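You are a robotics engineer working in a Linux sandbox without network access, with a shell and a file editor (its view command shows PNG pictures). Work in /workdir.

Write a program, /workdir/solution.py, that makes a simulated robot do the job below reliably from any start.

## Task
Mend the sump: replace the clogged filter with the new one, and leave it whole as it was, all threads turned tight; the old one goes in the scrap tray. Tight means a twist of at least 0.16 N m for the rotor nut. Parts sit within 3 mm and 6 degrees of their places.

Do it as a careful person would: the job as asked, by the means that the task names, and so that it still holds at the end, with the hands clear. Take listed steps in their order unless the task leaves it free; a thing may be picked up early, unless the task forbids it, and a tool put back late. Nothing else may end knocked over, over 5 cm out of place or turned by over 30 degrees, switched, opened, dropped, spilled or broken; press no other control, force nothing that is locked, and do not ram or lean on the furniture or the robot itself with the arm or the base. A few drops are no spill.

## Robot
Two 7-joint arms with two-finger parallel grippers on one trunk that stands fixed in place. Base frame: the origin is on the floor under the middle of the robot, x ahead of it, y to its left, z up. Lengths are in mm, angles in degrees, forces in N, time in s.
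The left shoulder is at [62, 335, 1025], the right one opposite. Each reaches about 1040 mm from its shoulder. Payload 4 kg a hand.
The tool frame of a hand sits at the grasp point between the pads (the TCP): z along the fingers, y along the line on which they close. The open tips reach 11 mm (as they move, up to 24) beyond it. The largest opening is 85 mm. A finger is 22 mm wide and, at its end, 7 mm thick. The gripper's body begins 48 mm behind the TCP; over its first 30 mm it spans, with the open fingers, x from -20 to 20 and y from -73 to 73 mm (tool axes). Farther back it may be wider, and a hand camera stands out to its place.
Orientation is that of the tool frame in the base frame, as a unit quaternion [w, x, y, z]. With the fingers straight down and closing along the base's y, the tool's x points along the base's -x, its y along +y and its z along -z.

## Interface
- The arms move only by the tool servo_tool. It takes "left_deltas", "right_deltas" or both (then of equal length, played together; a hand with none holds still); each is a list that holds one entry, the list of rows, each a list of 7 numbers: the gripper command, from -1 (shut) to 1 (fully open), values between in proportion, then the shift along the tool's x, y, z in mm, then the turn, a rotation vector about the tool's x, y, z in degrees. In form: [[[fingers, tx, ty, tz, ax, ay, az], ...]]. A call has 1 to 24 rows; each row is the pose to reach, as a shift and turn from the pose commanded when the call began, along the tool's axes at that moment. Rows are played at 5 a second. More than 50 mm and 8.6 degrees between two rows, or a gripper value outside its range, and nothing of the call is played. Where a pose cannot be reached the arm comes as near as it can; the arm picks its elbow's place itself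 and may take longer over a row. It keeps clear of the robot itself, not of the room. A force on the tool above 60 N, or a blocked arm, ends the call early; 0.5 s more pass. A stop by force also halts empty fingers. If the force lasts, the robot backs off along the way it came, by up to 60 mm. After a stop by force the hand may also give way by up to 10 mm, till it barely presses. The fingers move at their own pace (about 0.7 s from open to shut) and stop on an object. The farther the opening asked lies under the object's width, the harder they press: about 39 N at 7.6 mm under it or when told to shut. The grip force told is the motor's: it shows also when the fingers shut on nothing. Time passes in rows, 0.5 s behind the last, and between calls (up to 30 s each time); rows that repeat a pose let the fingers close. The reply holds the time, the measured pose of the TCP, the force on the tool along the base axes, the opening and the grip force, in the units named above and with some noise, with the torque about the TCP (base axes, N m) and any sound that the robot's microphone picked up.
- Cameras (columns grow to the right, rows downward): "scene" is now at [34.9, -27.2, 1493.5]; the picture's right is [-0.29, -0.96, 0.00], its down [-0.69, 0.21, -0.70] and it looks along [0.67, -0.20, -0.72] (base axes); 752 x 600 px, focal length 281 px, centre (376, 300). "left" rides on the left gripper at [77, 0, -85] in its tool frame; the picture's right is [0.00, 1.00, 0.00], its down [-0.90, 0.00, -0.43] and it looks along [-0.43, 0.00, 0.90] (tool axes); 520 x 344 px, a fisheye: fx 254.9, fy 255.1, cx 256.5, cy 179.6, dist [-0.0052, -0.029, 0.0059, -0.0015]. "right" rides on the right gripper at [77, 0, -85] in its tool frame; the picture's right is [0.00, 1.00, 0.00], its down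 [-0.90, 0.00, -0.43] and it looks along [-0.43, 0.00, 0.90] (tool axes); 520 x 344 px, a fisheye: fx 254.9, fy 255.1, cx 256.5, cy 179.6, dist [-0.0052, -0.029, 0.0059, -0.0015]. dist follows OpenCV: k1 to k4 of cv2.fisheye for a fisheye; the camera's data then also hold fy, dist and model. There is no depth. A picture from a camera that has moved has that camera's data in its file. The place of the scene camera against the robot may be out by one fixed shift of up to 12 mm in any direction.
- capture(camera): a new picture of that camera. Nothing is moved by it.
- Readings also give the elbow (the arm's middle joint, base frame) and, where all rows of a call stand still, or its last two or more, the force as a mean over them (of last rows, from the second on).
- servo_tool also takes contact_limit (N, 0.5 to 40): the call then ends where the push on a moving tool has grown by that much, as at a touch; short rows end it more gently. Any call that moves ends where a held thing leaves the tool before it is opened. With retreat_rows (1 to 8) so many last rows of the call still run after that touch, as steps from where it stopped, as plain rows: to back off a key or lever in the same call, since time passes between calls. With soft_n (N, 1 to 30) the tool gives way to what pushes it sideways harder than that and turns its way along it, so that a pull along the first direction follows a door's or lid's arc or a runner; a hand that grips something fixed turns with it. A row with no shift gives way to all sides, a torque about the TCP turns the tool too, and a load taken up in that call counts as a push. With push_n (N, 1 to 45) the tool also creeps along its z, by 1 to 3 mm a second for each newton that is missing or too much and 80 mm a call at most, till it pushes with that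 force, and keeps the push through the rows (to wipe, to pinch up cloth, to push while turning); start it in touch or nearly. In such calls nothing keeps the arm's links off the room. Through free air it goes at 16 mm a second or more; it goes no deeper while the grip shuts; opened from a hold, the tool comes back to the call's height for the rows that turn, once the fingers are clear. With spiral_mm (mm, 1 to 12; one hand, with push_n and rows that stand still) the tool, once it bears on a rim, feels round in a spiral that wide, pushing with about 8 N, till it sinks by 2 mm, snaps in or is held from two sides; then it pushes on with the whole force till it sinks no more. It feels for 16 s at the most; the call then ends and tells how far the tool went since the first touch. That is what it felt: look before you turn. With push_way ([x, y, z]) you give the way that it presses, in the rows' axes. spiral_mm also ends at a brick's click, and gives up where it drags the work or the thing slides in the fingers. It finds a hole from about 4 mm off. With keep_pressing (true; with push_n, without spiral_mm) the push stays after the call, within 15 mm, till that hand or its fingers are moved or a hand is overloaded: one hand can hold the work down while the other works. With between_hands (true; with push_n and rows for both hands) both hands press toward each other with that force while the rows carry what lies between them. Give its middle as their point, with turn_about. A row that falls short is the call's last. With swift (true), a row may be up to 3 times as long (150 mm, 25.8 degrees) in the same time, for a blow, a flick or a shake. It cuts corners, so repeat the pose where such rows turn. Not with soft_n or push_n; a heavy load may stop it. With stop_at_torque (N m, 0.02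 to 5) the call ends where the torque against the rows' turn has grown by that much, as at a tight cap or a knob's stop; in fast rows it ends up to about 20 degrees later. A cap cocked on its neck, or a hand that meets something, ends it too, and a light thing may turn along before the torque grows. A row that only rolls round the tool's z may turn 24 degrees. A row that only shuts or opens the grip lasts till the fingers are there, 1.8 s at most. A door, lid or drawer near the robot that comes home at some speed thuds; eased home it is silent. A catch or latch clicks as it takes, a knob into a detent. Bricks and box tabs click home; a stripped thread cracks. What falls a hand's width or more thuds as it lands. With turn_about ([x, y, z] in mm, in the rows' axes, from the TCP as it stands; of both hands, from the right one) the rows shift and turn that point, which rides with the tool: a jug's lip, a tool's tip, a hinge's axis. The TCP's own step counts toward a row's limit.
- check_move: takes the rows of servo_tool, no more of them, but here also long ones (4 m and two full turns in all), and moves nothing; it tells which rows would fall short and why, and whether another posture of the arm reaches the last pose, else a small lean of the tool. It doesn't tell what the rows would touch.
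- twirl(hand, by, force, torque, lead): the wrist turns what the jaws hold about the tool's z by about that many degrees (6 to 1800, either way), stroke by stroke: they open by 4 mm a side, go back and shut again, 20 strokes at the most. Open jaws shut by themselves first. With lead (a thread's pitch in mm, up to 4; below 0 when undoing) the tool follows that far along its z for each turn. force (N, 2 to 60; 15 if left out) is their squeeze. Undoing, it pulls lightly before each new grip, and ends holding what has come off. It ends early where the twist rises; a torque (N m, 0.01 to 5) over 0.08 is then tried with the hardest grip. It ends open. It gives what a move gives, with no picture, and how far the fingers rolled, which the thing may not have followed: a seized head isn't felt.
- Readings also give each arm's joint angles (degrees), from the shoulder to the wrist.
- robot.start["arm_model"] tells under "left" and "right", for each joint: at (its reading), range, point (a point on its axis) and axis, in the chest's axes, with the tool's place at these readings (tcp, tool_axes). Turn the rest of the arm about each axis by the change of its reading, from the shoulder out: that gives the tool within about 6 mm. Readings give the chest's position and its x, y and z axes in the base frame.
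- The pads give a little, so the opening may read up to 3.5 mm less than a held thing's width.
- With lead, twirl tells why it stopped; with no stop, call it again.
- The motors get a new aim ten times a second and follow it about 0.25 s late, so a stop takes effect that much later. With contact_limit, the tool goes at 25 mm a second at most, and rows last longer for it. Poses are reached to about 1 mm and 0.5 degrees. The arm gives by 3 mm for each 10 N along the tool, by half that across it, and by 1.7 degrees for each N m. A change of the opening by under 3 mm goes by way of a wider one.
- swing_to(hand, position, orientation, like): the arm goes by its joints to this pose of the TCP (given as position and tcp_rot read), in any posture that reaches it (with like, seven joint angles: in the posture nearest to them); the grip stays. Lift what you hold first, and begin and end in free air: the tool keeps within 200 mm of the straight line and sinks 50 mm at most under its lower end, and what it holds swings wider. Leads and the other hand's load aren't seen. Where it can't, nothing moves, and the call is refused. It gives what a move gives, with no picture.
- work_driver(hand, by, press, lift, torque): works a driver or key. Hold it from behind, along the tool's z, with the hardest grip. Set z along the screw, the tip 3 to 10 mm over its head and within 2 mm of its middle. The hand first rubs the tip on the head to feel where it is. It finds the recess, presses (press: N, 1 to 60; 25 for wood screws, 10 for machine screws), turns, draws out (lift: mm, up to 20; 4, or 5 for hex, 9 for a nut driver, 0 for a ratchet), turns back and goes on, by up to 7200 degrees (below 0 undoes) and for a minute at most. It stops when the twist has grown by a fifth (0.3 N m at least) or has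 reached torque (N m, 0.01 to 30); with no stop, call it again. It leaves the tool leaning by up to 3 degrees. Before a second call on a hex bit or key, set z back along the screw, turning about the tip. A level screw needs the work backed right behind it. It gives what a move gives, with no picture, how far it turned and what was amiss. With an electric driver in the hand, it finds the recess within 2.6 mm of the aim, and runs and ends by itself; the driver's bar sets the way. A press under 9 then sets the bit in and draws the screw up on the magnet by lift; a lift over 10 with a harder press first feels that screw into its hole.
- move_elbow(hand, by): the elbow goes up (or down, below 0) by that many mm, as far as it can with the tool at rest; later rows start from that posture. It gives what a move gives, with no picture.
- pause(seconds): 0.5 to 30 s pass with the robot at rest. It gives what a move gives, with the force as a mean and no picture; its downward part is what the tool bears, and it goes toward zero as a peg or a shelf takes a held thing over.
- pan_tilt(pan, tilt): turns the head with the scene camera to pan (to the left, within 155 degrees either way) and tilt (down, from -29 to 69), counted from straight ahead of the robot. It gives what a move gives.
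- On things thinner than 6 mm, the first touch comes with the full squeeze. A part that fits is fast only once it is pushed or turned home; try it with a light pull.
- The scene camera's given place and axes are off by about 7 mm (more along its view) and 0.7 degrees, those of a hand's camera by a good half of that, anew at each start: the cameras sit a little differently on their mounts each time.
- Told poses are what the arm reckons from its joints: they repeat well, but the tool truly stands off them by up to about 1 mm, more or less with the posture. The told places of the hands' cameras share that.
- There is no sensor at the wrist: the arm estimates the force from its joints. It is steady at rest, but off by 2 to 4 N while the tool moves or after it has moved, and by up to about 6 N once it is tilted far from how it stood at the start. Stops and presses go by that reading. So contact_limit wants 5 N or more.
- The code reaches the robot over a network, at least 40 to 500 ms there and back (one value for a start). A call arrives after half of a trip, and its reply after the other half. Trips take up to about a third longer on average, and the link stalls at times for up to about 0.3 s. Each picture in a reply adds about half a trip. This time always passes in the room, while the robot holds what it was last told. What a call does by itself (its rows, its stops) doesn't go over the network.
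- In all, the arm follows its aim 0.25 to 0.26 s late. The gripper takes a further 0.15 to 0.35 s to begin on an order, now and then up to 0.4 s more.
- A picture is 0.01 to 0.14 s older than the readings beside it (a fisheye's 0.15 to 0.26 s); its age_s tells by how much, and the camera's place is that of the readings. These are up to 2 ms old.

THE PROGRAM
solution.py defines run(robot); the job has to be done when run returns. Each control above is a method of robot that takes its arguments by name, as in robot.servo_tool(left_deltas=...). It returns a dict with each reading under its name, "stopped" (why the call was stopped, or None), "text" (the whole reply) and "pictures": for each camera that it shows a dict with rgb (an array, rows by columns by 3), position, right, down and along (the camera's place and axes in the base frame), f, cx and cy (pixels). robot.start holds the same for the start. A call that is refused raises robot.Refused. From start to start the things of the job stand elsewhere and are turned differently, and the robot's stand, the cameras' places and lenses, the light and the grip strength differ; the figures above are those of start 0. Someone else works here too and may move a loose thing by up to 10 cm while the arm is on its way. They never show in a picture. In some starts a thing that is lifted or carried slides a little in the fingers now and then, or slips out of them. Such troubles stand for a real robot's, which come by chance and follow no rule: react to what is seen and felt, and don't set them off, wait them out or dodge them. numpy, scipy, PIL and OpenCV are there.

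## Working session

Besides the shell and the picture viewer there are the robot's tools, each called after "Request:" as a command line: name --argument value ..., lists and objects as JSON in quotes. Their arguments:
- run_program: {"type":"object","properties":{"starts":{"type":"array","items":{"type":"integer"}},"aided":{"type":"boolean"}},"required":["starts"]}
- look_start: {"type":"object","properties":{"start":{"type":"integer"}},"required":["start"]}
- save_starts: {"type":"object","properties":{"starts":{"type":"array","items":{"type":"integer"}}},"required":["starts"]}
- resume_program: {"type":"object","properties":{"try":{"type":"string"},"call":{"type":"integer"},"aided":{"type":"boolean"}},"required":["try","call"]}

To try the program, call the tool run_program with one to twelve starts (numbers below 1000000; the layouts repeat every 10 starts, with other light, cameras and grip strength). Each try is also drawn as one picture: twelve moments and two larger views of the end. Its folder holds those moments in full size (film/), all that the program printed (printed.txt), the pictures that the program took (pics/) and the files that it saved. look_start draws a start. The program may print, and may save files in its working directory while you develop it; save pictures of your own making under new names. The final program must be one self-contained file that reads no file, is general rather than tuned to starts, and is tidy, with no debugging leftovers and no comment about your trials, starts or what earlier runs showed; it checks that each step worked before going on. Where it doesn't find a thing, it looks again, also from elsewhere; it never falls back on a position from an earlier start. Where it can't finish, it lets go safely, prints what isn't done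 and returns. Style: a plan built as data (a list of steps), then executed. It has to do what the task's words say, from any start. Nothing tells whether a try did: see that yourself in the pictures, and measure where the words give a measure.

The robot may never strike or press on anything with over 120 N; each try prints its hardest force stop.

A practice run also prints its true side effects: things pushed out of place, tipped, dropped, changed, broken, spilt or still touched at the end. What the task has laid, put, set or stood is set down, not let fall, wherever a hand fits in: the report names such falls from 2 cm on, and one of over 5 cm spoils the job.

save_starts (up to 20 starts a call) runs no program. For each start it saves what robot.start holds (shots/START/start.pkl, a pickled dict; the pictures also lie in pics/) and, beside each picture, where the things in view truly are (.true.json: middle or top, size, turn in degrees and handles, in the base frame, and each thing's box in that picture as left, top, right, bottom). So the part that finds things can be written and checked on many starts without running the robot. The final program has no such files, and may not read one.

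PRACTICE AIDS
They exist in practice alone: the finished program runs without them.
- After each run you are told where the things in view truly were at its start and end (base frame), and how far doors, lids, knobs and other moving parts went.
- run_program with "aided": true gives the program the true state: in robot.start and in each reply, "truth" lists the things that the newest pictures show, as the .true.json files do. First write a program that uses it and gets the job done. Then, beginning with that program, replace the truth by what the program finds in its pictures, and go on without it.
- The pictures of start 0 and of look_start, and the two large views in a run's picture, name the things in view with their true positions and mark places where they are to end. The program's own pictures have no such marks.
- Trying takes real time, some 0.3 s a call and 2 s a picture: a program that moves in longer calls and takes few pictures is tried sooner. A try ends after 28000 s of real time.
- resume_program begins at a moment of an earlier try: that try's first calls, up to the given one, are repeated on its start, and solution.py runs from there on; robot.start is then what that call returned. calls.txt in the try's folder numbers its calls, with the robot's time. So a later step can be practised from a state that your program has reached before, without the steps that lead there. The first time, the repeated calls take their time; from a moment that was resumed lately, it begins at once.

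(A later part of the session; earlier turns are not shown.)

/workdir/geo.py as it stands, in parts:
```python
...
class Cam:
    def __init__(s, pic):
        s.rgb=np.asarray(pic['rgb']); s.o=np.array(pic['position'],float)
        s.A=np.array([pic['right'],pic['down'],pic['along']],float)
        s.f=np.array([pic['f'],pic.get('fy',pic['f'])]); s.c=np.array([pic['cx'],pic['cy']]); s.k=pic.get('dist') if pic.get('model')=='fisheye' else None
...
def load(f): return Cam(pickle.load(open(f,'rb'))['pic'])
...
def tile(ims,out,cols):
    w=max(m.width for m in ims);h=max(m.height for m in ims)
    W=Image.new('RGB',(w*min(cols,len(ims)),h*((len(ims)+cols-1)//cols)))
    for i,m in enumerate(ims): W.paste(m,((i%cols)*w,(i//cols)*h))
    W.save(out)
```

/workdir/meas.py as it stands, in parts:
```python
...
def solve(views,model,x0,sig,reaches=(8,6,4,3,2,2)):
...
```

```bash
mkdir -p /workdir/src; cd /workdir/src; cat > 1_geometry.py <<'E'
"""Replace the clogged filter of a dishwasher sump.

The sump is taken apart from the top (nut, rotor, basket, strainer), the filters are
exchanged, and it is built up again.  Parts are found by fitting models of their outlines
to the hand camera's pictures.  Lengths are in mm, angles in degrees, forces in N.
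"""
import itertools
import math

import cv2
import numpy as np
from scipy.spatial.transform import Rotation

# ---------------------------------------------------------------- geometry

UP = np.array([0.0, 0.0, 1.0])
FINGERS_DOWN = np.diag([-1.0, 1.0, -1.0])


def rot(x=0.0, y=0.0, z=0.0):
    return Rotation.from_rotvec([x, y, z], degrees=True).as_matrix()


def rotvec(matrix):
    return Rotation.from_matrix(matrix).as_rotvec(degrees=True)


def unit(v):
    return v / (np.linalg.norm(v, axis=-1, keepdims=True) + 1e-12)


def wrap(angle):
    return (angle + 180.0) % 360.0 - 180.0


def bearing(v):
    return math.degrees(math.atan2(v[1], v[0]))


def angle_between(a, b):
    return math.degrees(math.acos(np.clip(unit(a) @ unit(b), -1.0, 1.0)))


def swing(a, b):
    """Rotation vector of the shortest turn that takes direction a to direction b."""
    return unit(np.cross(a, b)) * angle_between(a, b)


def ramp(value, zero, one):
    return np.clip((value - zero) / (one - zero), 0.0, 1.0)


class Pose:
    def __init__(self, p=(0.0, 0.0, 0.0), R=np.eye(3)):
        self.p, self.R = np.array(p, float), np.array(R, float)

    def __matmul__(self, other):
        return Pose(self(other.p), self.R @ other.R)

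    def __call__(self, points):
        return np.asarray(points, float) @ self.R.T + self.p

    def inv(self):
        return Pose(-self.R.T @ self.p, self.R.T)

    def shifted(self, v):
        return Pose(self.p + v, self.R)

    def raised(self, dz):
        return self.shifted(UP * dz)

    def spun(self, angle):
        """The same pose, turned about its own z axis."""
        return Pose(self.p, self.R @ rot(z=angle))

    @property
    def axis(self):
        return self.R[:, 2]

    @property
    def tilt(self):
        return angle_between(self.axis, UP)

    @property
    def yaw(self):
        return bearing(self.R[:, 0])


def circle(radius, z, x=0.0):
    """Points and tangents along a level circle."""
    a = np.linspace(0, 2 * np.pi, int(12 + 1.3 * radius), endpoint=False)
    return (np.c_[x + radius * np.cos(a), radius * np.sin(a), np.full(len(a), z)],
            np.c_[-np.sin(a), np.cos(a), np.zeros(len(a))])


def segment(a, b):
    """Points and tangents along a straight line."""
    a, b = np.array(a, float), np.array(b, float)
    n = max(1, round(0.9 * math.sqrt(np.linalg.norm(b - a))))
    return a + np.outer((np.arange(n) + 0.5) / n, b - a), np.tile(unit(b - a), (n, 1))


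def polygon(corners, z):
    return [segment([*a, z], [*b, z]) for a, b in zip(corners, np.roll(corners, -1, 0))]


def rectangle(x0, x1, y0, y1):
    return np.array([[x0, y0], [x1, y0], [x1, y1], [x0, y1]], float)


class Prism:
    """Convex solid: a counter-clockwise outline between two heights."""

    def __init__(self, corners, z0, z1):
        self.corners, self.z0, self.z1 = np.array(corners, float), z0, z1
        along = unit(np.roll(self.corners, -1, 0) - self.corners)
        self.normals = np.r_[np.c_[along[:, 1], -along[:, 0], 0 * along[:, 0]], [UP, -UP]]
        self.offsets = np.r_[(self.normals[:-2, :2] * self.corners).sum(1), z1, -z0]

    def gap(self, points):
        return (points @ self.normals.T - self.offsets).max(-1)

    def crosses(self, start, ends):
        """Which straight lines from start to the ends pass through the solid."""
        room = self.offsets - 0.2 - self.normals @ start
        rate = (ends - start) @ self.normals.T
        t = room / np.where(np.abs(rate) < 1e-9, 1e-9, rate)
        enter = np.where(rate <= -1e-9, t, 0.0).max(1)
        return enter < np.where(rate > -1e-9, t, 1.0).min(1)

    def edges(self, eye):
        if self.z1 - self.z0 < 2.5:
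            return polygon(self.corners, self.z1 if eye[2] > self.z1 else self.z0)
        return (polygon(self.corners, self.z0) + polygon(self.corners, self.z1)
                + [segment([*c, self.z0], [*c, self.z1]) for c in self.corners])

    def hull(self):
        return np.concatenate([e[0] for z in (self.z0, self.z1) for e in polygon(self.corners, z)]
                              + [np.c_[self.corners, np.full(len(self.corners), z)]
                                 for z in (self.z0, self.z1)])


class Cylinder(Prism):
    def __init__(self, radius, z0, z1, x=0.0):
        a = np.linspace(0, 2 * np.pi, 20, endpoint=False)
        super().__init__(np.c_[x + radius * np.cos(a), radius * np.sin(a)], z0, z1)
        self.radius, self.x = radius, x

    def edges(self, eye):
        lines = [circle(self.radius, z, self.x) for z in (self.z0, self.z1)]
        dx, dy = eye[0] - self.x, eye[1]
        if math.hypot(dx, dy) > 1.2 * self.radius:
            half = math.acos(self.radius / math.hypot(dx, dy))
            for a in (math.atan2(dy, dx) - half, math.atan2(dy, dx) + half):
                xy = [self.x + self.radius * math.cos(a), self.radius * math.sin(a)]
                lines.append(segment([*xy, self.z0], [*xy, self.z1]))
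        return lines

    def hull(self):
        return np.concatenate([circle(self.radius, z, self.x)[0] for z in (self.z0, self.z1)])


def box(x0, x1, y0, y1, z0, z1):
    return Prism(rectangle(x0, x1, y0, y1), z0, z1)


class Shape:
    """A thing's solids, and the edges that a camera sees of it."""

    def __init__(self, solids, colour=None, marks=(), drawn=None, core=(), is_round=False):
        self.solids, self.colour, self.marks, self.is_round = solids, colour, list(marks), is_round
        self.drawn = solids if drawn is None else drawn
        self.hull = np.concatenate([s.hull() for s in solids])
        self.middle = (self.hull.min(0) + self.hull.max(0)) / 2
        self.radius = np.linalg.norm(self.hull - self.middle, axis=1).max()
        self.core = np.array(core if len(core) else [self.middle], float)
        self.sketches = {}

    def gap(self, points):
        return np.min([s.gap(points) for s in self.solids], axis=0)

    def hides(self, eye, points):
        return np.any([s.crosses(eye, points) for s in self.solids], axis=0)

    def outline(self, eye):
        """Edge points in view of the eye, their tangents, and which lie on the silhouette.

        On the silhouette the tangents run counter-clockwise round the thing as the eye sees it.
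        """
        lines = self.marks + [e for s in self.drawn for e in s.edges(eye)]
        points, tangents = (np.concatenate(part) for part in zip(*lines))
        seen = ~self.hides(eye, points)
        points, tangents = points[seen], tangents[seen]
        side = 1.5 * unit(np.cross(points - eye, tangents))
        right, left = (~self.hides(eye, eye + 4 * (points + s - eye)) for s in (side, -side))
        return points, np.where(left[:, None], -tangents, tangents), right ^ left

    def sketch(self, direction):
        """A sparse outline, kept for each coarse direction of view."""
        if direction not in self.sketches:
            points, tangents, outer = self.outline(
                self.middle + unit(np.array(direction, float)) * (150 + self.radius))
            pick = np.unique(np.linspace(0, len(points) - 1, 56).astype(int))
            self.sketches[direction] = points[pick], tangents[pick], outer[pick]
        return self.sketches[direction]


E
cat > 2_models.py <<'E'
# ---------------------------------------------------------------- the things of the job

class Part:
    """A loose part.  Its frame is at the middle of its foot, with z up as it is built in."""

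    def __init__(self, name, shape, seat, grips, gates, rests):
        self.name, self.shape = name, shape
        self.seat = Pose(seat)      # its place in the frame of the sump
        self.grips = grips          # (from below?, width, how far the tips go along its z)
        self.gates = gates          # heights over its place at which it enters something
        self.rests = rests          # tilts at which it can lie on something level


POST_X, WELL_X, PLATE_Z = 45.0, -45.0, 70.5
ROTOR_ARM = np.array([[15, -16], [136, -10], [136, 10], [15, 16]], float)


def filter_shape(colour):
    return Shape([Cylinder(25.3, 0, 44), Cylinder(26, 44, 62)], colour, [circle(20.7, 62)],
                 core=[(0, 0, 12), (0, 0, 31), (0, 0, 50)], is_round=True)


FILTER_GRIPS = [(False, 52, 47), (True, 51, 22)]
NUT = Part("rotor nut",
           Shape([Cylinder(9, 0, 5), Cylinder(15.8, 5, 17)], "orange",
                 [circle(3.8, 17), circle(3.8, 0)], core=[(8, 0, 11), (-8, 0, 11)], is_round=True),
           (POST_X, 0, 125), [(False, 32, 2.5), (True, 32, 15)], [14], [0, 90, 180])
ROTOR = Part("spray rotor",
             Shape([Cylinder(21, 0, 22), Prism(ROTOR_ARM, 2, 16), Prism(-ROTOR_ARM, 2, 16)], "grey",
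                   [circle(6.3, 22)], core=[(x, 0, 12) for x in (-120, -70, -15, 15, 70, 120)]),
             (POST_X, 0, 102), [(False, 42, 4)], [37, 23], [0])
BASKET = Part("blue basket",
              Shape([Cylinder(18.5, 0, 38.5), Cylinder(27, 38.5, 41.5), Cylinder(13, 41.5, 61)],
                    "blue", core=[(0, 0, 10), (0, 0, 35), (0, 0, 52)], is_round=True),
              (WELL_X, 0, 32), [(False, 26, 44), (True, 37, 20)], [38.5], [0, 77, 180])
STRAINER = Part("flat strainer",
                Shape([box(-96, 96, -60, 60, 0, 1.5), box(-5, 5, -20, 20, 1.5, 21)], "grey",
                      [circle(20, 1.5, WELL_X), circle(11, 1.5, POST_X)],
                      core=[(x, y, 1) for x in (-80, 0, 80) for y in (-45, 45)]),
                (0, 0, 69), [(False, 40, 4)], [70, 33, 4], [0])
OLD_FILTER = Part("clogged filter", filter_shape("brown"), (WELL_X, 0, 6), FILTER_GRIPS, [44], [0, 90, 180])
NEW_FILTER = Part("new filter", filter_shape("grey"), (WELL_X, 0, 6), FILTER_GRIPS, [44], [0, 90, 180])
TRAY = Part("scrap tray",
            Shape([box(-65, 65, -55, 55, 0, 4)]
                  + [box(x - 1.5, x + 1.5, -55, 55, 0, 35) for x in (-63.5, 63.5)]
                  + [box(-65, 65, y - 1.5, y + 1.5, 0, 35) for y in (-53.5, 53.5)], "red",
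                  drawn=[box(-64, 64, -54, 54, 0, 35)],
                  core=[(x, y, 20) for x in (-45, 45) for y in (-35, 35)]),
            (0, 0, 0), [], [], [0])
LEAFLET = Part("leaflet",
               Shape([box(-210, 210, -148, 148, 0, 2)], "grey",
                     core=[(x, y, 1) for x in (-190, 0, 190) for y in (-138, 138)]),
               (0, 0, 0), [], [], [63])

HOUSING = Shape(
    [box(-100, 100, -64, 64, 0, 50), box(-60, 45, 64, 106, 0, 50), box(-122, 122, -10, 10, 0, 8),
     Cylinder(10, 50, 102, POST_X), Cylinder(6, 102, 125, POST_X), Cylinder(4, 125, 139, POST_X)]
    + [box(x - 5, x + 5, -64, 64, 50, 73) for x in (-95, 95)]
    + [box(-100, 100, y - 5, y + 5, 50, 73) for y in (-59, 59)])
WHOLE_SUMP = Shape(
    [box(-100, 100, -64, 64, 0, PLATE_Z), Cylinder(21, 102, 124, POST_X),
     Cylinder(15.8, 130, 142, POST_X), Cylinder(27, PLATE_Z, 73.5, WELL_X),
     Cylinder(13, 73.5, 93, WELL_X)],
    marks=[circle(3.8, 142, POST_X)] + polygon(rectangle(-96, 96, -60, 60), PLATE_Z)
    + polygon(rectangle(-100, 100, -64, 64), 73))
WHOLE_SUMP.drawn = WHOLE_SUMP.solids[1:]


def tip_reach(width):
    """How far the finger tips stand beyond the TCP at this opening."""
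    return math.sqrt(57.0 ** 2 - (width / 2 - 5) ** 2) - 32.5


def finger_boxes(width):
    """The fingers in the tool frame, as (x0, x1, y0, y1, z0, z1)."""
    tip, y = tip_reach(width), width / 2
    spans = [(11, y, y + 7, tip - 20, tip), (11, y, y + 11, tip - 38, tip - 20),
             (16, y, y + 31, tip - 56, tip - 38), (20, 0, max(66, y + 31), -80, min(-40, tip - 56))]
    return [(-x, x, *sorted((s * y0, s * y1)), z0, z1) for x, y0, y1, z0, z1 in spans for s in (1, -1)]


def hand_points(width):
    """Points on the fingers, the hand camera and the wrist, in the tool frame."""
    boxes = finger_boxes(width) + [(40, 98, -22, 22, -130, -72), (-38, 38, -38, 38, -150, -80),
                                   (-46, 46, -46, 46, -300, -150)]
    return np.array([p for b in boxes for p in itertools.product(
        np.linspace(*b[0:2], 3), np.linspace(*b[2:4], 2 if b[3] - b[2] < 12 else 4), b[4:6])])


E
cat > 3_vision.py <<'E'
# ---------------------------------------------------------------- vision

TABLE_CHROMA = np.array([-0.19, -0.135])       # log(R/G), log(B/G) of the bench top
FREE = (30.0, 30.0, 30.0, 30.0, 30.0, 30.0)    # leeway of a fit: shifts along and turns about x, y, z
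LEVEL = (30.0, 30.0, 0.3, 0.0, 0.0, 30.0)


def chroma(rgb):
    logs = np.log(cv2.GaussianBlur(rgb.astype(np.float32), (0, 0), 1.0) + 6)
    return logs[..., [0, 2]] - logs[..., [1]]


def colour_cast(rgb):
    """The camera's colour cast, judged by the green bench top."""
    ab = chroma(rgb)
    green = (ab.sum(-1) < -0.2) & (ab.max(-1) < 0.03) & (rgb[..., 1] > 45)
    return np.median(ab[green], axis=0) - TABLE_CHROMA if green.sum() > 500 else np.zeros(2)


class View:
    """A picture with its camera, and the maps that outlines are scored on."""

    def __init__(self, picture, cast):
        self.rgb = np.asarray(picture["rgb"])
        axes = np.array([picture["right"], picture["down"], picture["along"]], float).T
        self.told = self.camera = Pose(picture["position"], Rotation.from_matrix(axes).as_matrix())
        self.focal = np.array([picture["f"], picture.get("fy", picture["f"])])
        self.centre = np.array([picture["cx"], picture["cy"]])
        self.dist = picture.get("dist") if picture.get("model") == "fisheye" else None
        self.chroma = chroma(self.rgb) - np.float32(cast)
        logs = np.log(cv2.GaussianBlur(self.rgb.astype(np.float32), (0, 0), 0.7) + 18)
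        mean = logs.mean(-1, keepdims=True)
        self.tone = mean * np.float32(0.58) + (logs - mean) * np.float32(1.5)
        self.usable = np.zeros(self.rgb.shape[:2], np.uint8)
        self.usable[3:-3, 3:-3] = 1
        if self.dist is not None:
            rows, columns = np.indices(self.usable.shape)
            self.usable[np.hypot(columns - self.centre[0], rows - self.centre[1]) > 1.02 * self.focal[0]] = 0
        self.hand, self.maps = None, {}

    def mask_fingers(self, hand, width):
        for b in finger_boxes(width):
            corners = hand(list(itertools.product(b[0:2], b[2:4], b[4:6])))
            corners = (corners[:, None] + corners[None]).reshape(-1, 3) / 2
            hull = cv2.convexHull(self.project(corners).round().astype(np.int32))
            cv2.fillConvexPoly(self.usable, hull, 0)
            cv2.polylines(self.usable, [hull], True, 0, 3)

    def project(self, points):
        q = (points - self.camera.p) @ self.camera.R
        if self.dist is None:
            return q[..., :2] / np.maximum(q[..., 2:], 1.0) * self.focal + self.centre
        r = np.hypot(q[..., 0], q[..., 1]) + 1e-9
        t = np.minimum(np.arctan2(r, q[..., 2]), 1.6)
        return q[..., :2] * (t * self.distortion(t) / r)[..., None] * self.focal + self.centre

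    def distortion(self, t):
        t2, k = t * t, self.dist
        return 1 + t2 * (k[0] + t2 * (k[1] + t2 * (k[2] + t2 * k[3])))

    def ray(self, pixel):
        m = (np.asarray(pixel, float) - self.centre) / self.focal
        if self.dist is not None:
            t = d = np.linalg.norm(m) + 1e-9
            for _ in range(10):
                t = d / self.distortion(t)
            m = m * math.tan(t) / d
        return unit(self.camera.R @ np.r_[m, 1.0])

    def on_level(self, pixel, z):
        ray = self.ray(pixel)
        return self.camera.p + ray * (z - self.camera.p[2]) / min(ray[2], -1e-3)

    def at(self, image, pixels):
        rows, columns = self.usable.shape
        return image[np.clip(pixels[..., 1] + 0.5, 0, rows - 1).astype(np.int32),
                     np.clip(pixels[..., 0] + 0.5, 0, columns - 1).astype(np.int32)]

    def likeness(self, colour):
        """How much each pixel is of that colour, from 0 to 1."""
        if colour not in self.maps:
            a, b = self.chroma[..., 0], self.chroma[..., 1]
            lit = ramp(self.rgb[..., 1], 20, 35)
            self.maps[colour] = np.float32({
                "green": lambda: ramp(a + b, -0.14, -0.22) * ramp(np.maximum(a, b), 0.02, -0.04) * lit,
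                "grey": lambda: ramp(np.hypot(a + 0.01, b - 0.05), 0.19, 0.12),
                "orange": lambda: ramp(a, 0.22, 0.36) * ramp(b + 0.3 * a, -0.02, -0.12),
                "red": lambda: ramp(a, 0.3, 0.5) * ramp(b + 0.3 * a, -0.05, 0.05),
                "blue": lambda: ramp(b - a, 0.24, 0.38) * ramp(b, 0.1, 0.2),
                "brown": lambda: ramp(a - b, 0.1, 0.22) * ramp(a, -0.02, 0.04) * ramp(a, 0.45, 0.3),
            }[colour]())
        return self.maps[colour]

    def blobs(self, colour, least=8):
        """Middles and areas of the patches of a colour, the largest first."""
        mask = np.uint8(self.likeness(colour) > 0.5) & self.usable
        _, _, stats, middles = cv2.connectedComponentsWithStats(mask)
        found = [(m, s[cv2.CC_STAT_AREA]) for m, s in zip(middles[1:], stats[1:])]
        return sorted((f for f in found if f[1] >= least), key=lambda f: -f[1])

    def field(self, colour, blur):
        """Per pixel: the edges' direction (as a doubled angle), the colour's slope, and use."""
        if (colour, blur) not in self.maps:
            gx, gy = (cv2.Sobel(self.tone, cv2.CV_32F, dx, 1 - dx, scale=0.125) for dx in (1, 0))
            xx, yy, xy = (gx * gx).sum(-1), (gy * gy).sum(-1), (gx * gy).sum(-1)
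            gain = np.tanh(np.sqrt(xx + yy) / 0.035) / (xx + yy + 1e-4) * self.usable
            edges = cv2.GaussianBlur(np.dstack([(xx - yy) * gain, 2 * xy * gain]), (0, 0), blur)
            edges *= math.hypot(1, blur / 1.5)
            edges /= np.maximum(1, np.linalg.norm(edges, axis=-1, keepdims=True))
            like = cv2.GaussianBlur(self.likeness(colour), (0, 0), blur)
            slope = [cv2.Sobel(like, cv2.CV_32F, dx, 1 - dx, scale=0.31 * math.hypot(blur, 1))
                     for dx in (1, 0)]
            self.maps[colour, blur] = np.dstack([edges, *slope, np.float32(self.usable)])
        return self.maps[colour, blur]

    def normals(self, points, tangents):
        """Pixels of edge points and their normals; those of a silhouette point outward."""
        pixels = self.project(points)
        t = unit(self.project(points + 0.5 * tangents) - pixels)
        return pixels, np.stack([-t[..., 1], t[..., 0]], -1)

    def nearest_edges(self, pixels, normals, reach):
        """Distance along each normal to the likeliest edge in the picture, and its weight."""
        steps = np.arange(-reach - 1, reach + 1.01, 0.5)
        grid = np.float32(pixels[:, None] + normals[:, None] * steps[:, None])
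        tone = cv2.remap(self.tone, grid[..., 0], grid[..., 1], cv2.INTER_CUBIC)
        slope = np.linalg.norm(tone[:, 2:] - tone[:, :-2], axis=-1)
        before, here, after, steps = slope[:, :-2], slope[:, 1:-1], slope[:, 2:], steps[2:-2]
        merit = ((here >= before) & (here > after)) * np.minimum(here, 0.12) * np.exp(-(steps / reach) ** 2)
        best = np.arange(len(pixels)), merit.argmax(1)
        bend = np.minimum(before[best] - 2 * here[best] + after[best], -1e-6)
        offset = steps[best[1]] + np.clip(0.25 * (before[best] - after[best]) / bend, -0.25, 0.25)
        return offset, (merit[best] > 0) * ramp(here[best], 0.015, 0.07)


def score_poses(shape, R, p, views, blur):
    """How well the shape's outline and colour match the views at each of many poses."""
    total, weight = np.zeros(len(p)), np.zeros(len(p))
    for view in views:
        field, frames = view.field(shape.colour, blur), R
        eye = unit(np.einsum("nij,ni->nj", R, view.camera.p - p) - shape.middle)
        if shape.is_round:
            frames = R @ Rotation.from_rotvec(np.outer(np.arctan2(eye[:, 1], eye[:, 0]), UP)).as_matrix()
            eye = np.c_[np.hypot(eye[:, 0], eye[:, 1]), 0 * eye[:, 0], eye[:, 2]]
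        keys, group = np.unique(np.round(eye * (9 if shape.is_round else 3)), axis=0, return_inverse=True)
        for k, key in enumerate(keys):
            members = np.flatnonzero(group.ravel() == k)
            points, tangents, outer = shape.sketch(tuple(key))
            for some in np.array_split(members, 1 + len(members) // 4000):
                turn = frames[some].transpose(0, 2, 1)
                pixels, normal = view.normals(points @ turn + p[some, None], tangents @ turn)
                c2, s2, gx, gy, use = np.moveaxis(view.at(field, pixels), -1, 0)
                nx, ny = normal[..., 0], normal[..., 1]
                edge = (c2 * (nx * nx - ny * ny) + 2 * s2 * nx * ny) * use
                contrast = -(gx * nx + gy * ny) * use * outer
                total[some] += 0.6 * edge.mean(1) + 0.4 * contrast.sum(1) / max(1, outer.sum())
                weight[some] += use.mean(1)
    return total / np.maximum(weight, 0.5 * weight + 0.3 * len(views))


def colour_share(shape, R, p, views):
    """At each pose, the share of the shape's core that shows its colour."""
    points = shape.core @ R.transpose(0, 2, 1) + p[:, None]
    total, weight = 0.0, 1e-6
    for view in views:
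        pixels = view.project(points)
        use = view.at(view.usable, pixels)
        like = cv2.dilate(view.likeness(shape.colour), np.ones((5, 5)))
        total, weight = total + (view.at(like, pixels) * use).sum(1), weight + use.sum(1)
    return total / weight


def edge_equations(shape, pose, view, reach):
    """Edge points of the shape, their pixel offsets from the picture's edges, and weights.

    Also gives how each offset changes as its point moves.
    """
    points, tangents, _ = shape.outline(pose.inv()(view.camera.p))
    points = pose(points)
    pixels, normals = view.normals(points, tangents @ pose.R.T)
    keep = view.at(view.usable, pixels) > 0
    points, pixels, normals = points[keep], pixels[keep], normals[keep]
    if not len(points):
        return points, np.zeros(0), np.zeros(0), points
    offset, weight = view.nearest_edges(pixels, normals, reach)
    rate = np.stack([((view.project(points + d) - pixels) * normals).sum(1) for d in 0.1 * np.eye(3)], 1)
    return points, offset, weight / (1 + (offset / (0.25 * reach)) ** 2), rate / 0.1


def motion_rates(points, rate, pivot, frame):
    """Change of the offsets with shifts along, and turns about, the frame's axes."""
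    return np.c_[rate @ frame, np.radians(np.cross(points - pivot, rate) @ frame)]


def moved(pose, step, pivot, frame):
    turn = rot(*(frame @ step[3:]))
    return Pose(pivot + turn @ (pose.p - pivot) + frame @ step[:3], turn @ pose.R)


def refine(shape, pose, views, leeway, frame=np.eye(3), pivot=None, reaches=(4, 3, 2.5, 2, 2)):
    """Fit the pose to the pictures' edges, within a leeway about the pivot."""
    pivot = pose(shape.middle) if pivot is None else pivot
    leeway, total, start = np.array(leeway, float), np.zeros(6), pose
    for reach in reaches:
        lhs, rhs = np.eye(6), -total
        for view in views:
            points, offset, weight, rate = edge_equations(shape, pose, view, reach)
            J = motion_rates(points, rate, pivot, frame) * leeway
            lhs, rhs = lhs + J.T @ (J * weight[:, None]), rhs + J.T @ (offset * weight)
        total = total + np.linalg.solve(lhs, rhs)
        pose = moved(start, total * leeway, pivot, frame)
    return pose


def support(shape, pose, views):
    """The share of the shape's edges that the pictures show just where they should be."""
    found, count = 0.0, 0
    for view in views:
        _, offset, weight, _ = edge_equations(shape, pose, view, 4)
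        found, count = found + (np.minimum(1, 3 * weight) * ramp(abs(offset), 1.6, 0.8)).sum(), count + len(offset)
    return found / max(count, 30)


def search(shape, R, p, views, spread, frame=np.eye(3), pivot=None, seeds=30):
    """Climb from the likeliest of many poses to where the outline matches best.

    spread: size of the first trial steps, along and about the frame's axes.
    pivot: the point of the shape that it is turned about.
    """
    keep = colour_share(shape, R, p, views) > 0.55
    R, p = R[keep], p[keep]
    if not len(p):
        return []
    best = np.argsort(-score_poses(shape, R, p, views, 4.0))[:seeds]
    R, p, n, trials = R[best], p[best], len(best), 24
    pivot = shape.middle if pivot is None else pivot
    random = np.random.default_rng(0)
    for blur, size in ((4.0, 1.0), (4.0, 0.8), (2.5, 0.6), (2.5, 0.4), (1.3, 0.3), (1.3, 0.2), (1.3, 0.12)):
        steps = random.normal(size=(n, trials, 6)) * np.array(spread) * size
        steps *= random.random((n, trials, 6)) < 0.6
        steps[:, 0] = 0
        steps = steps.reshape(-1, 6)
        R, p = np.repeat(R, trials, 0), np.repeat(p, trials, 0)
        pivots = p + R @ pivot + steps[:, :3] @ frame.T
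        R = Rotation.from_rotvec(steps[:, 3:] @ frame.T, degrees=True).as_matrix() @ R
        p = pivots - R @ pivot
        scores = score_poses(shape, R, p, views, blur).reshape(n, trials)
        best = np.arange(n) * trials + scores.argmax(1)
        R, p, scores = R[best], p[best], scores.max(1)
    return [Pose(p[i], R[i]) for i in np.argsort(-scores)[:4]]


def merit(shape, pose, views):
    """How sure a fit is: about 0.3 for clutter, 0.7 or more for a thing in plain view."""
    R, p = pose.R[None], pose.p[None]
    return (0.6 * support(shape, pose, views) + 0.5 * score_poses(shape, R, p, views, 1.3)[0]
            - 0.3 * (1 - colour_share(shape, R, p, views)[0]))


def resting_poses(part, tilt, level, places):
    """Poses of a part that lies at this tilt on a level surface, its middle over the places."""
    shape = part.shape
    lean = rot(x=tilt)
    lift = level - (shape.hull @ lean.T)[:, 2].min()
    step = min(20.0, 600.0 / shape.radius)
    if tilt in (0, 180):
        yaws = [0.0] if shape.is_round else np.arange(0, 360 if part is STRAINER else 180, step)
    else:
        yaws = np.arange(0, 360, step)
    R = np.repeat([rot(z=yaw) @ lean for yaw in yaws], len(places), 0)
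    p = np.c_[np.tile(places, (len(yaws), 1)) - (R @ shape.middle)[:, :2], np.full(len(R), lift)]
    return R, p


def places_round(centre, radius, step):
    grid = np.mgrid[-radius:radius + 1:step, -radius:radius + 1:step].reshape(2, -1).T
    return grid[np.linalg.norm(grid, axis=1) <= radius] + np.asarray(centre)[:2]


def find_resting(part, views, level, places, tilts):
    """The best pose of a part at rest on a level surface, and its merit."""
    shape, found = part.shape, [(0.0, None)]
    on_top = np.c_[places, np.full(len(places), level + shape.middle[2])]
    near_colour = np.zeros(len(places), bool)
    for view in views:
        like = cv2.dilate(view.likeness(shape.colour) * view.usable, np.ones((15, 15)))
        near_colour |= view.at(like, view.project(on_top)) > 0.5
    if near_colour.any():
        for tilt in tilts:
            R, p = resting_poses(part, tilt, level, places[near_colour])
            spread = (4, 4, 0, 0, 0, min(10.0, 300.0 / shape.radius))
            for pose in search(shape, R, p, views, spread):
                pose = refine(shape, pose, views, LEVEL)
                found.append((merit(shape, pose, views), pose))
    return max(found, key=lambda f: f[0])


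def calibrate(views, sump, correction, reaches):
    """Fit the hand camera's mounting error and the sump's pose to several views at once."""
    leeway = np.array([5, 5, 5, 0.5, 0.5, 0.5, 20, 20, 20, 0, 0, 10.0])
    total = np.r_[correction.p, rotvec(correction.R), np.zeros(6)] / np.maximum(leeway, 1e-9)
    start = sump
    for reach in reaches:
        lhs, rhs = np.eye(12), -total
        for view in views:
            view.camera = view.told @ correction
            points, offset, weight, rate = edge_equations(WHOLE_SUMP, sump, view, reach)
            J = np.c_[-motion_rates(points, rate, view.camera.p, view.told.R),
                      motion_rates(points, rate, sump.p, np.eye(3))] * leeway
            lhs, rhs = lhs + J.T @ (J * weight[:, None]), rhs + J.T @ (offset * weight)
        total = total + np.linalg.solve(lhs, rhs)
        step = total * leeway
        correction, sump = Pose(step[:3], rot(*step[3:6])), moved(start, step[6:], start.p, np.eye(3))
    for view in views:
        view.camera = view.told @ correction
    return sump, correction


def triangulate(views, pixels):
    """The point that the pixels show, and the shift of the hand camera that they imply."""
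    rows, values = [np.c_[np.zeros((3, 3)), 0.05 * np.eye(3)]], [np.zeros(3)]
    for view, pixel in zip(views, pixels):
        ray = view.ray(pixel)
        across = np.eye(3) - np.outer(ray, ray)
        rows.append(np.c_[across, -across @ view.told.R])
        values.append(across @ view.told.p)
    solution = np.linalg.lstsq(np.vstack(rows), np.concatenate(values), rcond=None)[0]
    return solution[:3], solution[3:]


E
cd ..; cat > dev.py <<'E'
import glob,pickle,time,sys
from PIL import Image,ImageDraw
exec(''.join(open(f).read() for f in sorted(glob.glob('/workdir/src/[1-9]_*.py'))))
from geo import tile
def overlay(view,items,crop=None,s=2,text=''):
    H,W=view.usable.shape
    im=(255*(view.rgb/255.)**.7); im[view.usable==0]*=[1,.6,.6]
    m=Image.fromarray(im.astype('uint8')).resize((int(W*s),int(H*s)),Image.BICUBIC); d=ImageDraw.Draw(m)
    for shape,pose in items:
        if pose is None: continue
        P,T,o=shape.outline(pose.inv()(view.camera.p))
        for (u,v),k in zip((view.project(pose(P))+.5)*s,o): d.ellipse([u-.8,v-.8,u+.8,v+.8],fill=(255,0,0) if k else (255,255,0))
    if crop: m=m.crop([int(k*s) for k in crop])
    ImageDraw.Draw(m).text((3,3),text,fill=(0,255,255)); return m
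def ps(p): return 'None' if p is None else '%s yaw %.1f tilt %.1f'%(p.p.round(1),p.yaw,p.tilt)
E
cat > t1.py <<'E'
from dev import *
cast=colour_cast(pickle.load(open('shots/0/start.pkl','rb'))['pictures']['right']['rgb'])
corr=Pose()
def V(f):
    d=pickle.load(open('runs/'+f+'.pkl','rb')); v=View(d['pic'],cast); v.camera=v.told@corr; v.hand=Pose(d['p'],d['R']); v.mask_fingers(v.hand,d['w']); return v
vs=[V('003_start0/'+n) for n in ('a0','a1','a8','a9','a10')]
pt,sh=triangulate(vs,[v.blobs('orange')[0][0] for v in vs]); print(pt,sh)
sump,corr=calibrate(vs,Pose([pt[0],pt[1]+45,pt[2]-136],rot(z=-90)),Pose(sh),(4,4,3,3,2,2,2)); print(ps(sump),corr.p,rotvec(corr.R),support(WHOLE_SUMP,sump,vs))
ims=[overlay(vs[3],[(WHOLE_SUMP,sump)],s=1.1)]
for f,parts in [('005_start0/c3',[NUT]),('005_start0/c9',[ROTOR]),('005_start0/c15',[BASKET,NUT,TRAY]),('007_start0/c22',[STRAINER,NEW_FILTER]),('008_start0/e0',[TRAY,BASKET,NUT]),('008_start0/e3',[NEW_FILTER,STRAINER,ROTOR,NUT]),('003_start0/a0',[NEW_FILTER,TRAY,LEAFLET,ROTOR,STRAINER,NUT,BASKET]),('007_start0/c24',[NEW_FILTER,STRAINER,NUT,BASKET,ROTOR])]:
    v=V(f); it=[]
    for P in parts:
        t=time.time(); m,pose=find_resting(P,[v],740,places_round(v.hand.p,380,6),P.rests); print(f,P.name,'%.2f'%m,ps(pose),'%.1fs'%(time.time()-t), pose and '%.2f'%support(P.shape,pose,[v])); it.append((P.shape,pose))
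    ims.append(overlay(v,it,s=1.1))
tile(ims,'v/a.png',3)
E
python3 t1.py
```

```text
[ 667.92197563 -251.18628228  859.00955445] [-2.85429066 -6.79024945 -0.24948117]
[ 668.1 -205.3  730.8] yaw -89.9 tilt 0.0 [-3.82138259 -3.01392849 -1.48478212] [ 0.06865571  0.18113635 -0.47308743] 0.554717014133082
005_start0/c3 rotor nut 0.92 [ 564.9 -399.6  739.9] yaw 31.7 tilt 0.0 0.4s 0.80
005_start0/c9 spray rotor 0.77 [ 544.1 -208.6  739.9] yaw 89.9 tilt 0.0 3.5s 0.66
005_start0/c15 blue basket 0.85 [ 560.4 -492.   739.8] yaw 7.2 tilt 0.0 0.4s 0.68
005_start0/c15 rotor nut 0.97 [ 561.7 -406.4  740. ] yaw -13.4 tilt 0.0 0.4s 0.89
005_start0/c15 scrap tray 0.77 [ 701.7 -560.8  740. ] yaw 67.5 tilt 0.0 0.2s 0.64
007_start0/c22 flat strainer 0.64 [576.   46.5 739.8] yaw -89.8 tilt 0.0 3.9s 0.48
007_start0/c22 new filter 0.81 [722.4 -21.5 739.7] yaw 16.0 tilt 0.0 1.3s 0.66
008_start0/e0 scrap tray 0.69 [ 705.2 -565.3  740. ] yaw 67.4 tilt 0.0 0.2s 0.50
008_start0/e0 blue basket 0.81 [ 561.1 -493.7  739.9] yaw 3.2 tilt 0.0 0.5s 0.67
008_start0/e0 rotor nut 0.97 [ 563.4 -408.8  740. ] yaw -28.2 tilt 0.0 0.5s 0.90
008_start0/e3 new filter 0.94 [730.1 -18.9 739.7] yaw 21.1 tilt 0.0 2.0s 0.84
008_start0/e3 flat strainer 0.85 [580.   51.3 739.9] yaw -89.8 tilt 0.0 3.8s 0.72
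008_start0/e3 spray rotor 0.75 [ 551.1 -199.6  740. ] yaw 90.2 tilt 0.0 2.2s 0.79
008_start0/e3 rotor nut 0.79 [ 568.8 -386.6  740. ] yaw 4.0 tilt 0.0 0.2s 0.83
003_start0/a0 new filter 0.94 [723.6 -22.4 739.9] yaw -11.9 tilt 0.0 1.4s 0.85
003_start0/a0 scrap tray 0.84 [ 704.2 -548.3  740. ] yaw 67.6 tilt 0.0 0.1s 0.72
003_start0/a0 leaflet 0.79 [ 953.3 -287.6  871.9] yaw -82.1 tilt 63.0 4.9s 0.73
003_start0/a0 spray rotor 0.45 [ 485.8 -130.9  740. ] yaw 88.5 tilt 0.0 1.6s 0.41
003_start0/a0 flat strainer 0.48 [ 403.6 -395.2  740. ] yaw -0.4 tilt 0.0 2.5s 0.43
003_start0/a0 rotor nut 0.61 [ 694.4 -291.2  755.8] yaw 138.0 tilt 90.0 0.3s 0.66
003_start0/a0 blue basket 0.39 [ 704.1 -152.6  758. ] yaw -93.3 tilt 77.0 0.3s 0.51
007_start0/c24 new filter 0.90 [729.7 -21.3 739.8] yaw -3.6 tilt 0.0 1.7s 0.84
007_start0/c24 flat strainer 0.90 [580.   50.1 739.9] yaw -89.9 tilt 0.0 3.7s 0.80
007_start0/c24 rotor nut 0.94 [ 567.6 -392.5  740. ] yaw -7.6 tilt 0.0 0.3s 0.86
007_start0/c24 blue basket 0.79 [ 577.4 -464.2  758. ] yaw -32.8 tilt 77.0 0.3s 0.66
007_start0/c24 spray rotor 0.78 [ 550.4 -202.5  740. ] yaw 90.0 tilt 0.0 2.2s 0.79
```

View /workdir/v/a.png

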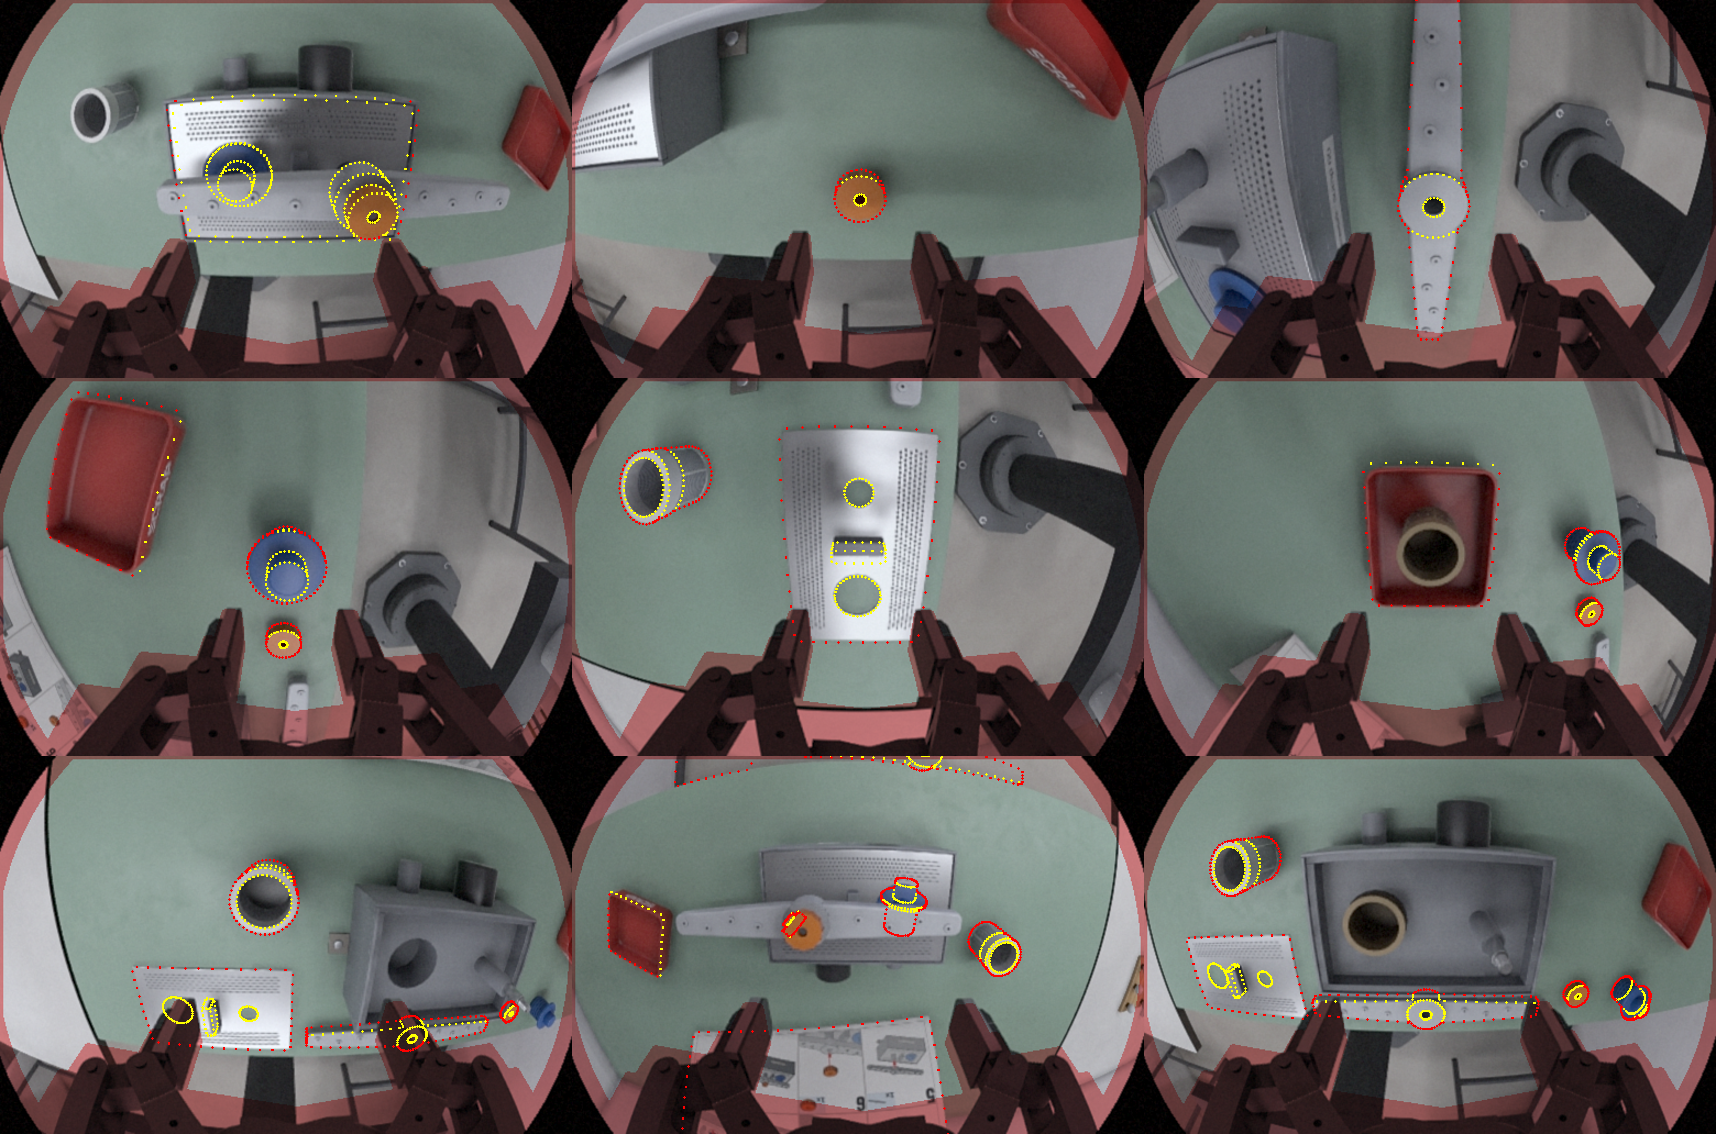

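```bash
cd /workdir/src; cat > 4_arm.py <<'E'
# ---------------------------------------------------------------- the arm

WRIST_BEHIND = 309.5
MAX_WRIST_REACH = 716.0


class Trouble(Exception):
    """A move did not go as planned; looking again and another try may mend it."""


def hand_rotation(yaw, lean=(0.0, 0.0, 0.0)):
    return rot(*lean) @ rot(z=yaw) @ FINGERS_DOWN


def lean_and_yaw(R):
    lean = swing(-UP, R[:, 2])
    return lean, bearing(-(rot(*lean).T @ R)[:, 0])


class Arm:
    """One arm.  Every move is counted from the measured pose, so errors do not add up."""

    def __init__(self, robot, side):
        self.robot, self.side = robot, side
        self.sign = 1.0 if side == "left" else -1.0
        chest = Pose(robot.start["chest position"], np.array(robot.start["chest axes"]).T)
        self.shoulder = chest(robot.start["arm_model"][side]["point"][1])
        self.read(robot.start)
        self.opening = self.width

    def read(self, reply):
        w, x, y, z = reply[self.side + "_tcp_rot"]
        self.pose = Pose(reply[self.side + "_position"], Rotation.from_quat([x, y, z, w]).as_matrix())
        self.width = reply[self.side + "_width"]
        self.joints = reply[self.side + "_joint angles"]
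        return reply["stopped"]

    def to_wrist(self, pose):
        return pose.p - WRIST_BEHIND * pose.axis - self.shoulder

    def heading(self, point):
        return bearing(np.asarray(point) - self.shoulder)

    def wind(self, pose):
        """About how far the last joint is wound from the middle of its range."""
        return wrap(lean_and_yaw(pose.R)[1] - bearing(self.to_wrist(pose)) - 180)

    def reaches(self, pose):
        return 300 < np.linalg.norm(self.to_wrist(pose)) < MAX_WRIST_REACH and abs(self.wind(pose)) < 135

    def facing(self, point, back=0.0, wind=0.0, lean=0.0):
        """The pose with the tool's axis through the point, leaning outward as far as reach needs."""
        heading = self.heading(point)
        for outward in np.arange(lean, 56, 3.0):
            R = hand_rotation(heading + 180 + wind, rot(z=heading) @ [0, -outward, 0])
            pose = Pose(point - back * R[:, 2], R)
            if self.reaches(pose):
                break
        return pose

    def play(self, poses, **options):
        """Run through the poses; returns why the arm stopped early, or None."""
        fingers = float(np.clip(self.opening / 42.5 - 1, -1, 1))
        base = self.pose.inv()
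        rows = [[fingers, *map(float, step.p), *map(float, rotvec(step.R))]
                for step in (base @ pose for pose in poses)]
        return self.read(self.robot.servo_tool(**{self.side + "_deltas": [rows]}, **options))

    def path(self, start, goal, step=40.0):
        """Poses from start to goal, turning the way round that the last joint allows."""
        (lean0, yaw0), (lean1, yaw1) = lean_and_yaw(start.R), lean_and_yaw(goal.R)
        wound = -self.sign * self.joints[6]
        wind0 = wound + wrap(self.wind(start) - wound) if start is self.pose else self.wind(start)
        turn = self.wind(goal) - wind0 + wrap(bearing(self.to_wrist(goal)) - bearing(self.to_wrist(start)))
        if abs(wrap(yaw1 - yaw0)) < 30:
            turn = wrap(yaw1 - yaw0)
        n = math.ceil(max(np.linalg.norm(goal.p - start.p) / step,
                          (abs(turn) + np.linalg.norm(lean1 - lean0)) / 8.0, 1))
        return [Pose(start.p + (goal.p - start.p) * t,
                     hand_rotation(yaw0 + turn * t, lean0 + (lean1 - lean0) * t))
                for t in np.arange(1, n + 1) / n]

    def follow(self, poses, **options):
        for i in range(0, len(poses), 24):
            stopped = self.play(poses[i:i + 24], **options)
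            if stopped:
                return stopped
        return None

    def move(self, goal, step=40.0, **options):
        return self.follow(self.path(self.pose, goal, step), **options)

    def error(self, goal):
        return np.linalg.norm(goal.p - self.pose.p), np.linalg.norm(rotvec(goal.R @ self.pose.R.T))

    def settle(self, goal, tolerance=0.3):
        """Take out what is left between the measured pose and the goal."""
        for _ in range(3):
            shift, turn = self.error(goal)
            if (shift < tolerance and turn < tolerance) or self.follow(self.path(self.pose, goal) + [goal]):
                break

    def swing(self, goal):
        """Go to the pose by the joints, into the plain elbow-up posture."""
        x, y, z, w = map(float, Rotation.from_matrix(goal.R).as_quat())
        like = [-self.sign * bearing(self.to_wrist(goal)), 30, 0, 80, 0, 70, -self.sign * self.wind(goal)]
        try:
            return self.read(self.robot.swing_to(hand=self.side, position=[float(v) for v in goal.p],
                                                 orientation=[w, x, y, z], like=[float(v) for v in like]))
        except self.robot.Refused:
            return self.move(goal)

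    def set_opening(self, opening):
        self.opening = opening
        return self.play([self.pose])


E
cd ..; cat > e1.py <<'E'
import pickle
def run(robot):
    L,A=Arm(robot,'left'),Arm(robot,'right')
    D={'start':robot.start,'shots':[]}
    def snap(cam,arm=None):
        r=robot.capture(camera=cam); D['shots'].append(dict(cam=cam,pic=r['pictures'][cam],p=arm and arm.pose.p,R=arm and arm.pose.R,w=arm and arm.width,truth=r.get('truth')))
    def show(a,g,s): print(a.side,s,np.round(a.error(g),2),a.joints)
    g=Pose([400,380,1130],hand_rotation(40)); s=L.move(g); show(L,g,s)
    g=A.facing(np.array([420,-450,1130.])); print(A.joints)
    x,y,z,w=Rotation.from_matrix(g.R).as_quat()
    try: r=robot.swing_to(hand='right',position=list(g.p),orientation=[w,x,y,z],like=[-18,10,0,85,0,85,0]); A.read(r); print('t',r['time_s'])
    except robot.Refused as e: print('REFUSED',e); A.move(g)
    show(A,g,None)
    snap('scene'); snap('right',A); snap('left',L)
    T={t['name']:t for t in robot.start['truth']}
    S=np.array(T['flat strainer']['centre'][:2]+[882.]); N=S+[0,-45,0]
    for pt,back,wind,lean in [(S+[-40,0,0],190,0,0),(S,70,-90,0),(S,70,-90,28),(S,70,0,28),(S,70,90,28),(S,70,90,0),(N,50,0,0)]:
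        g=A.facing(pt,back,wind,lean); s=A.follow(A.path(A.pose,g)+[g]); show(A,g,s); p0=A.pose; snap('right',A)
        A.read(robot.pause(seconds=0.5)); print('   creep',np.round(A.error(p0),2))
    pickle.dump(D,open('survey.pkl','wb'))
E
cat src/[1-4]_*.py e1.py > solution.py
```

```text
(no output)
```

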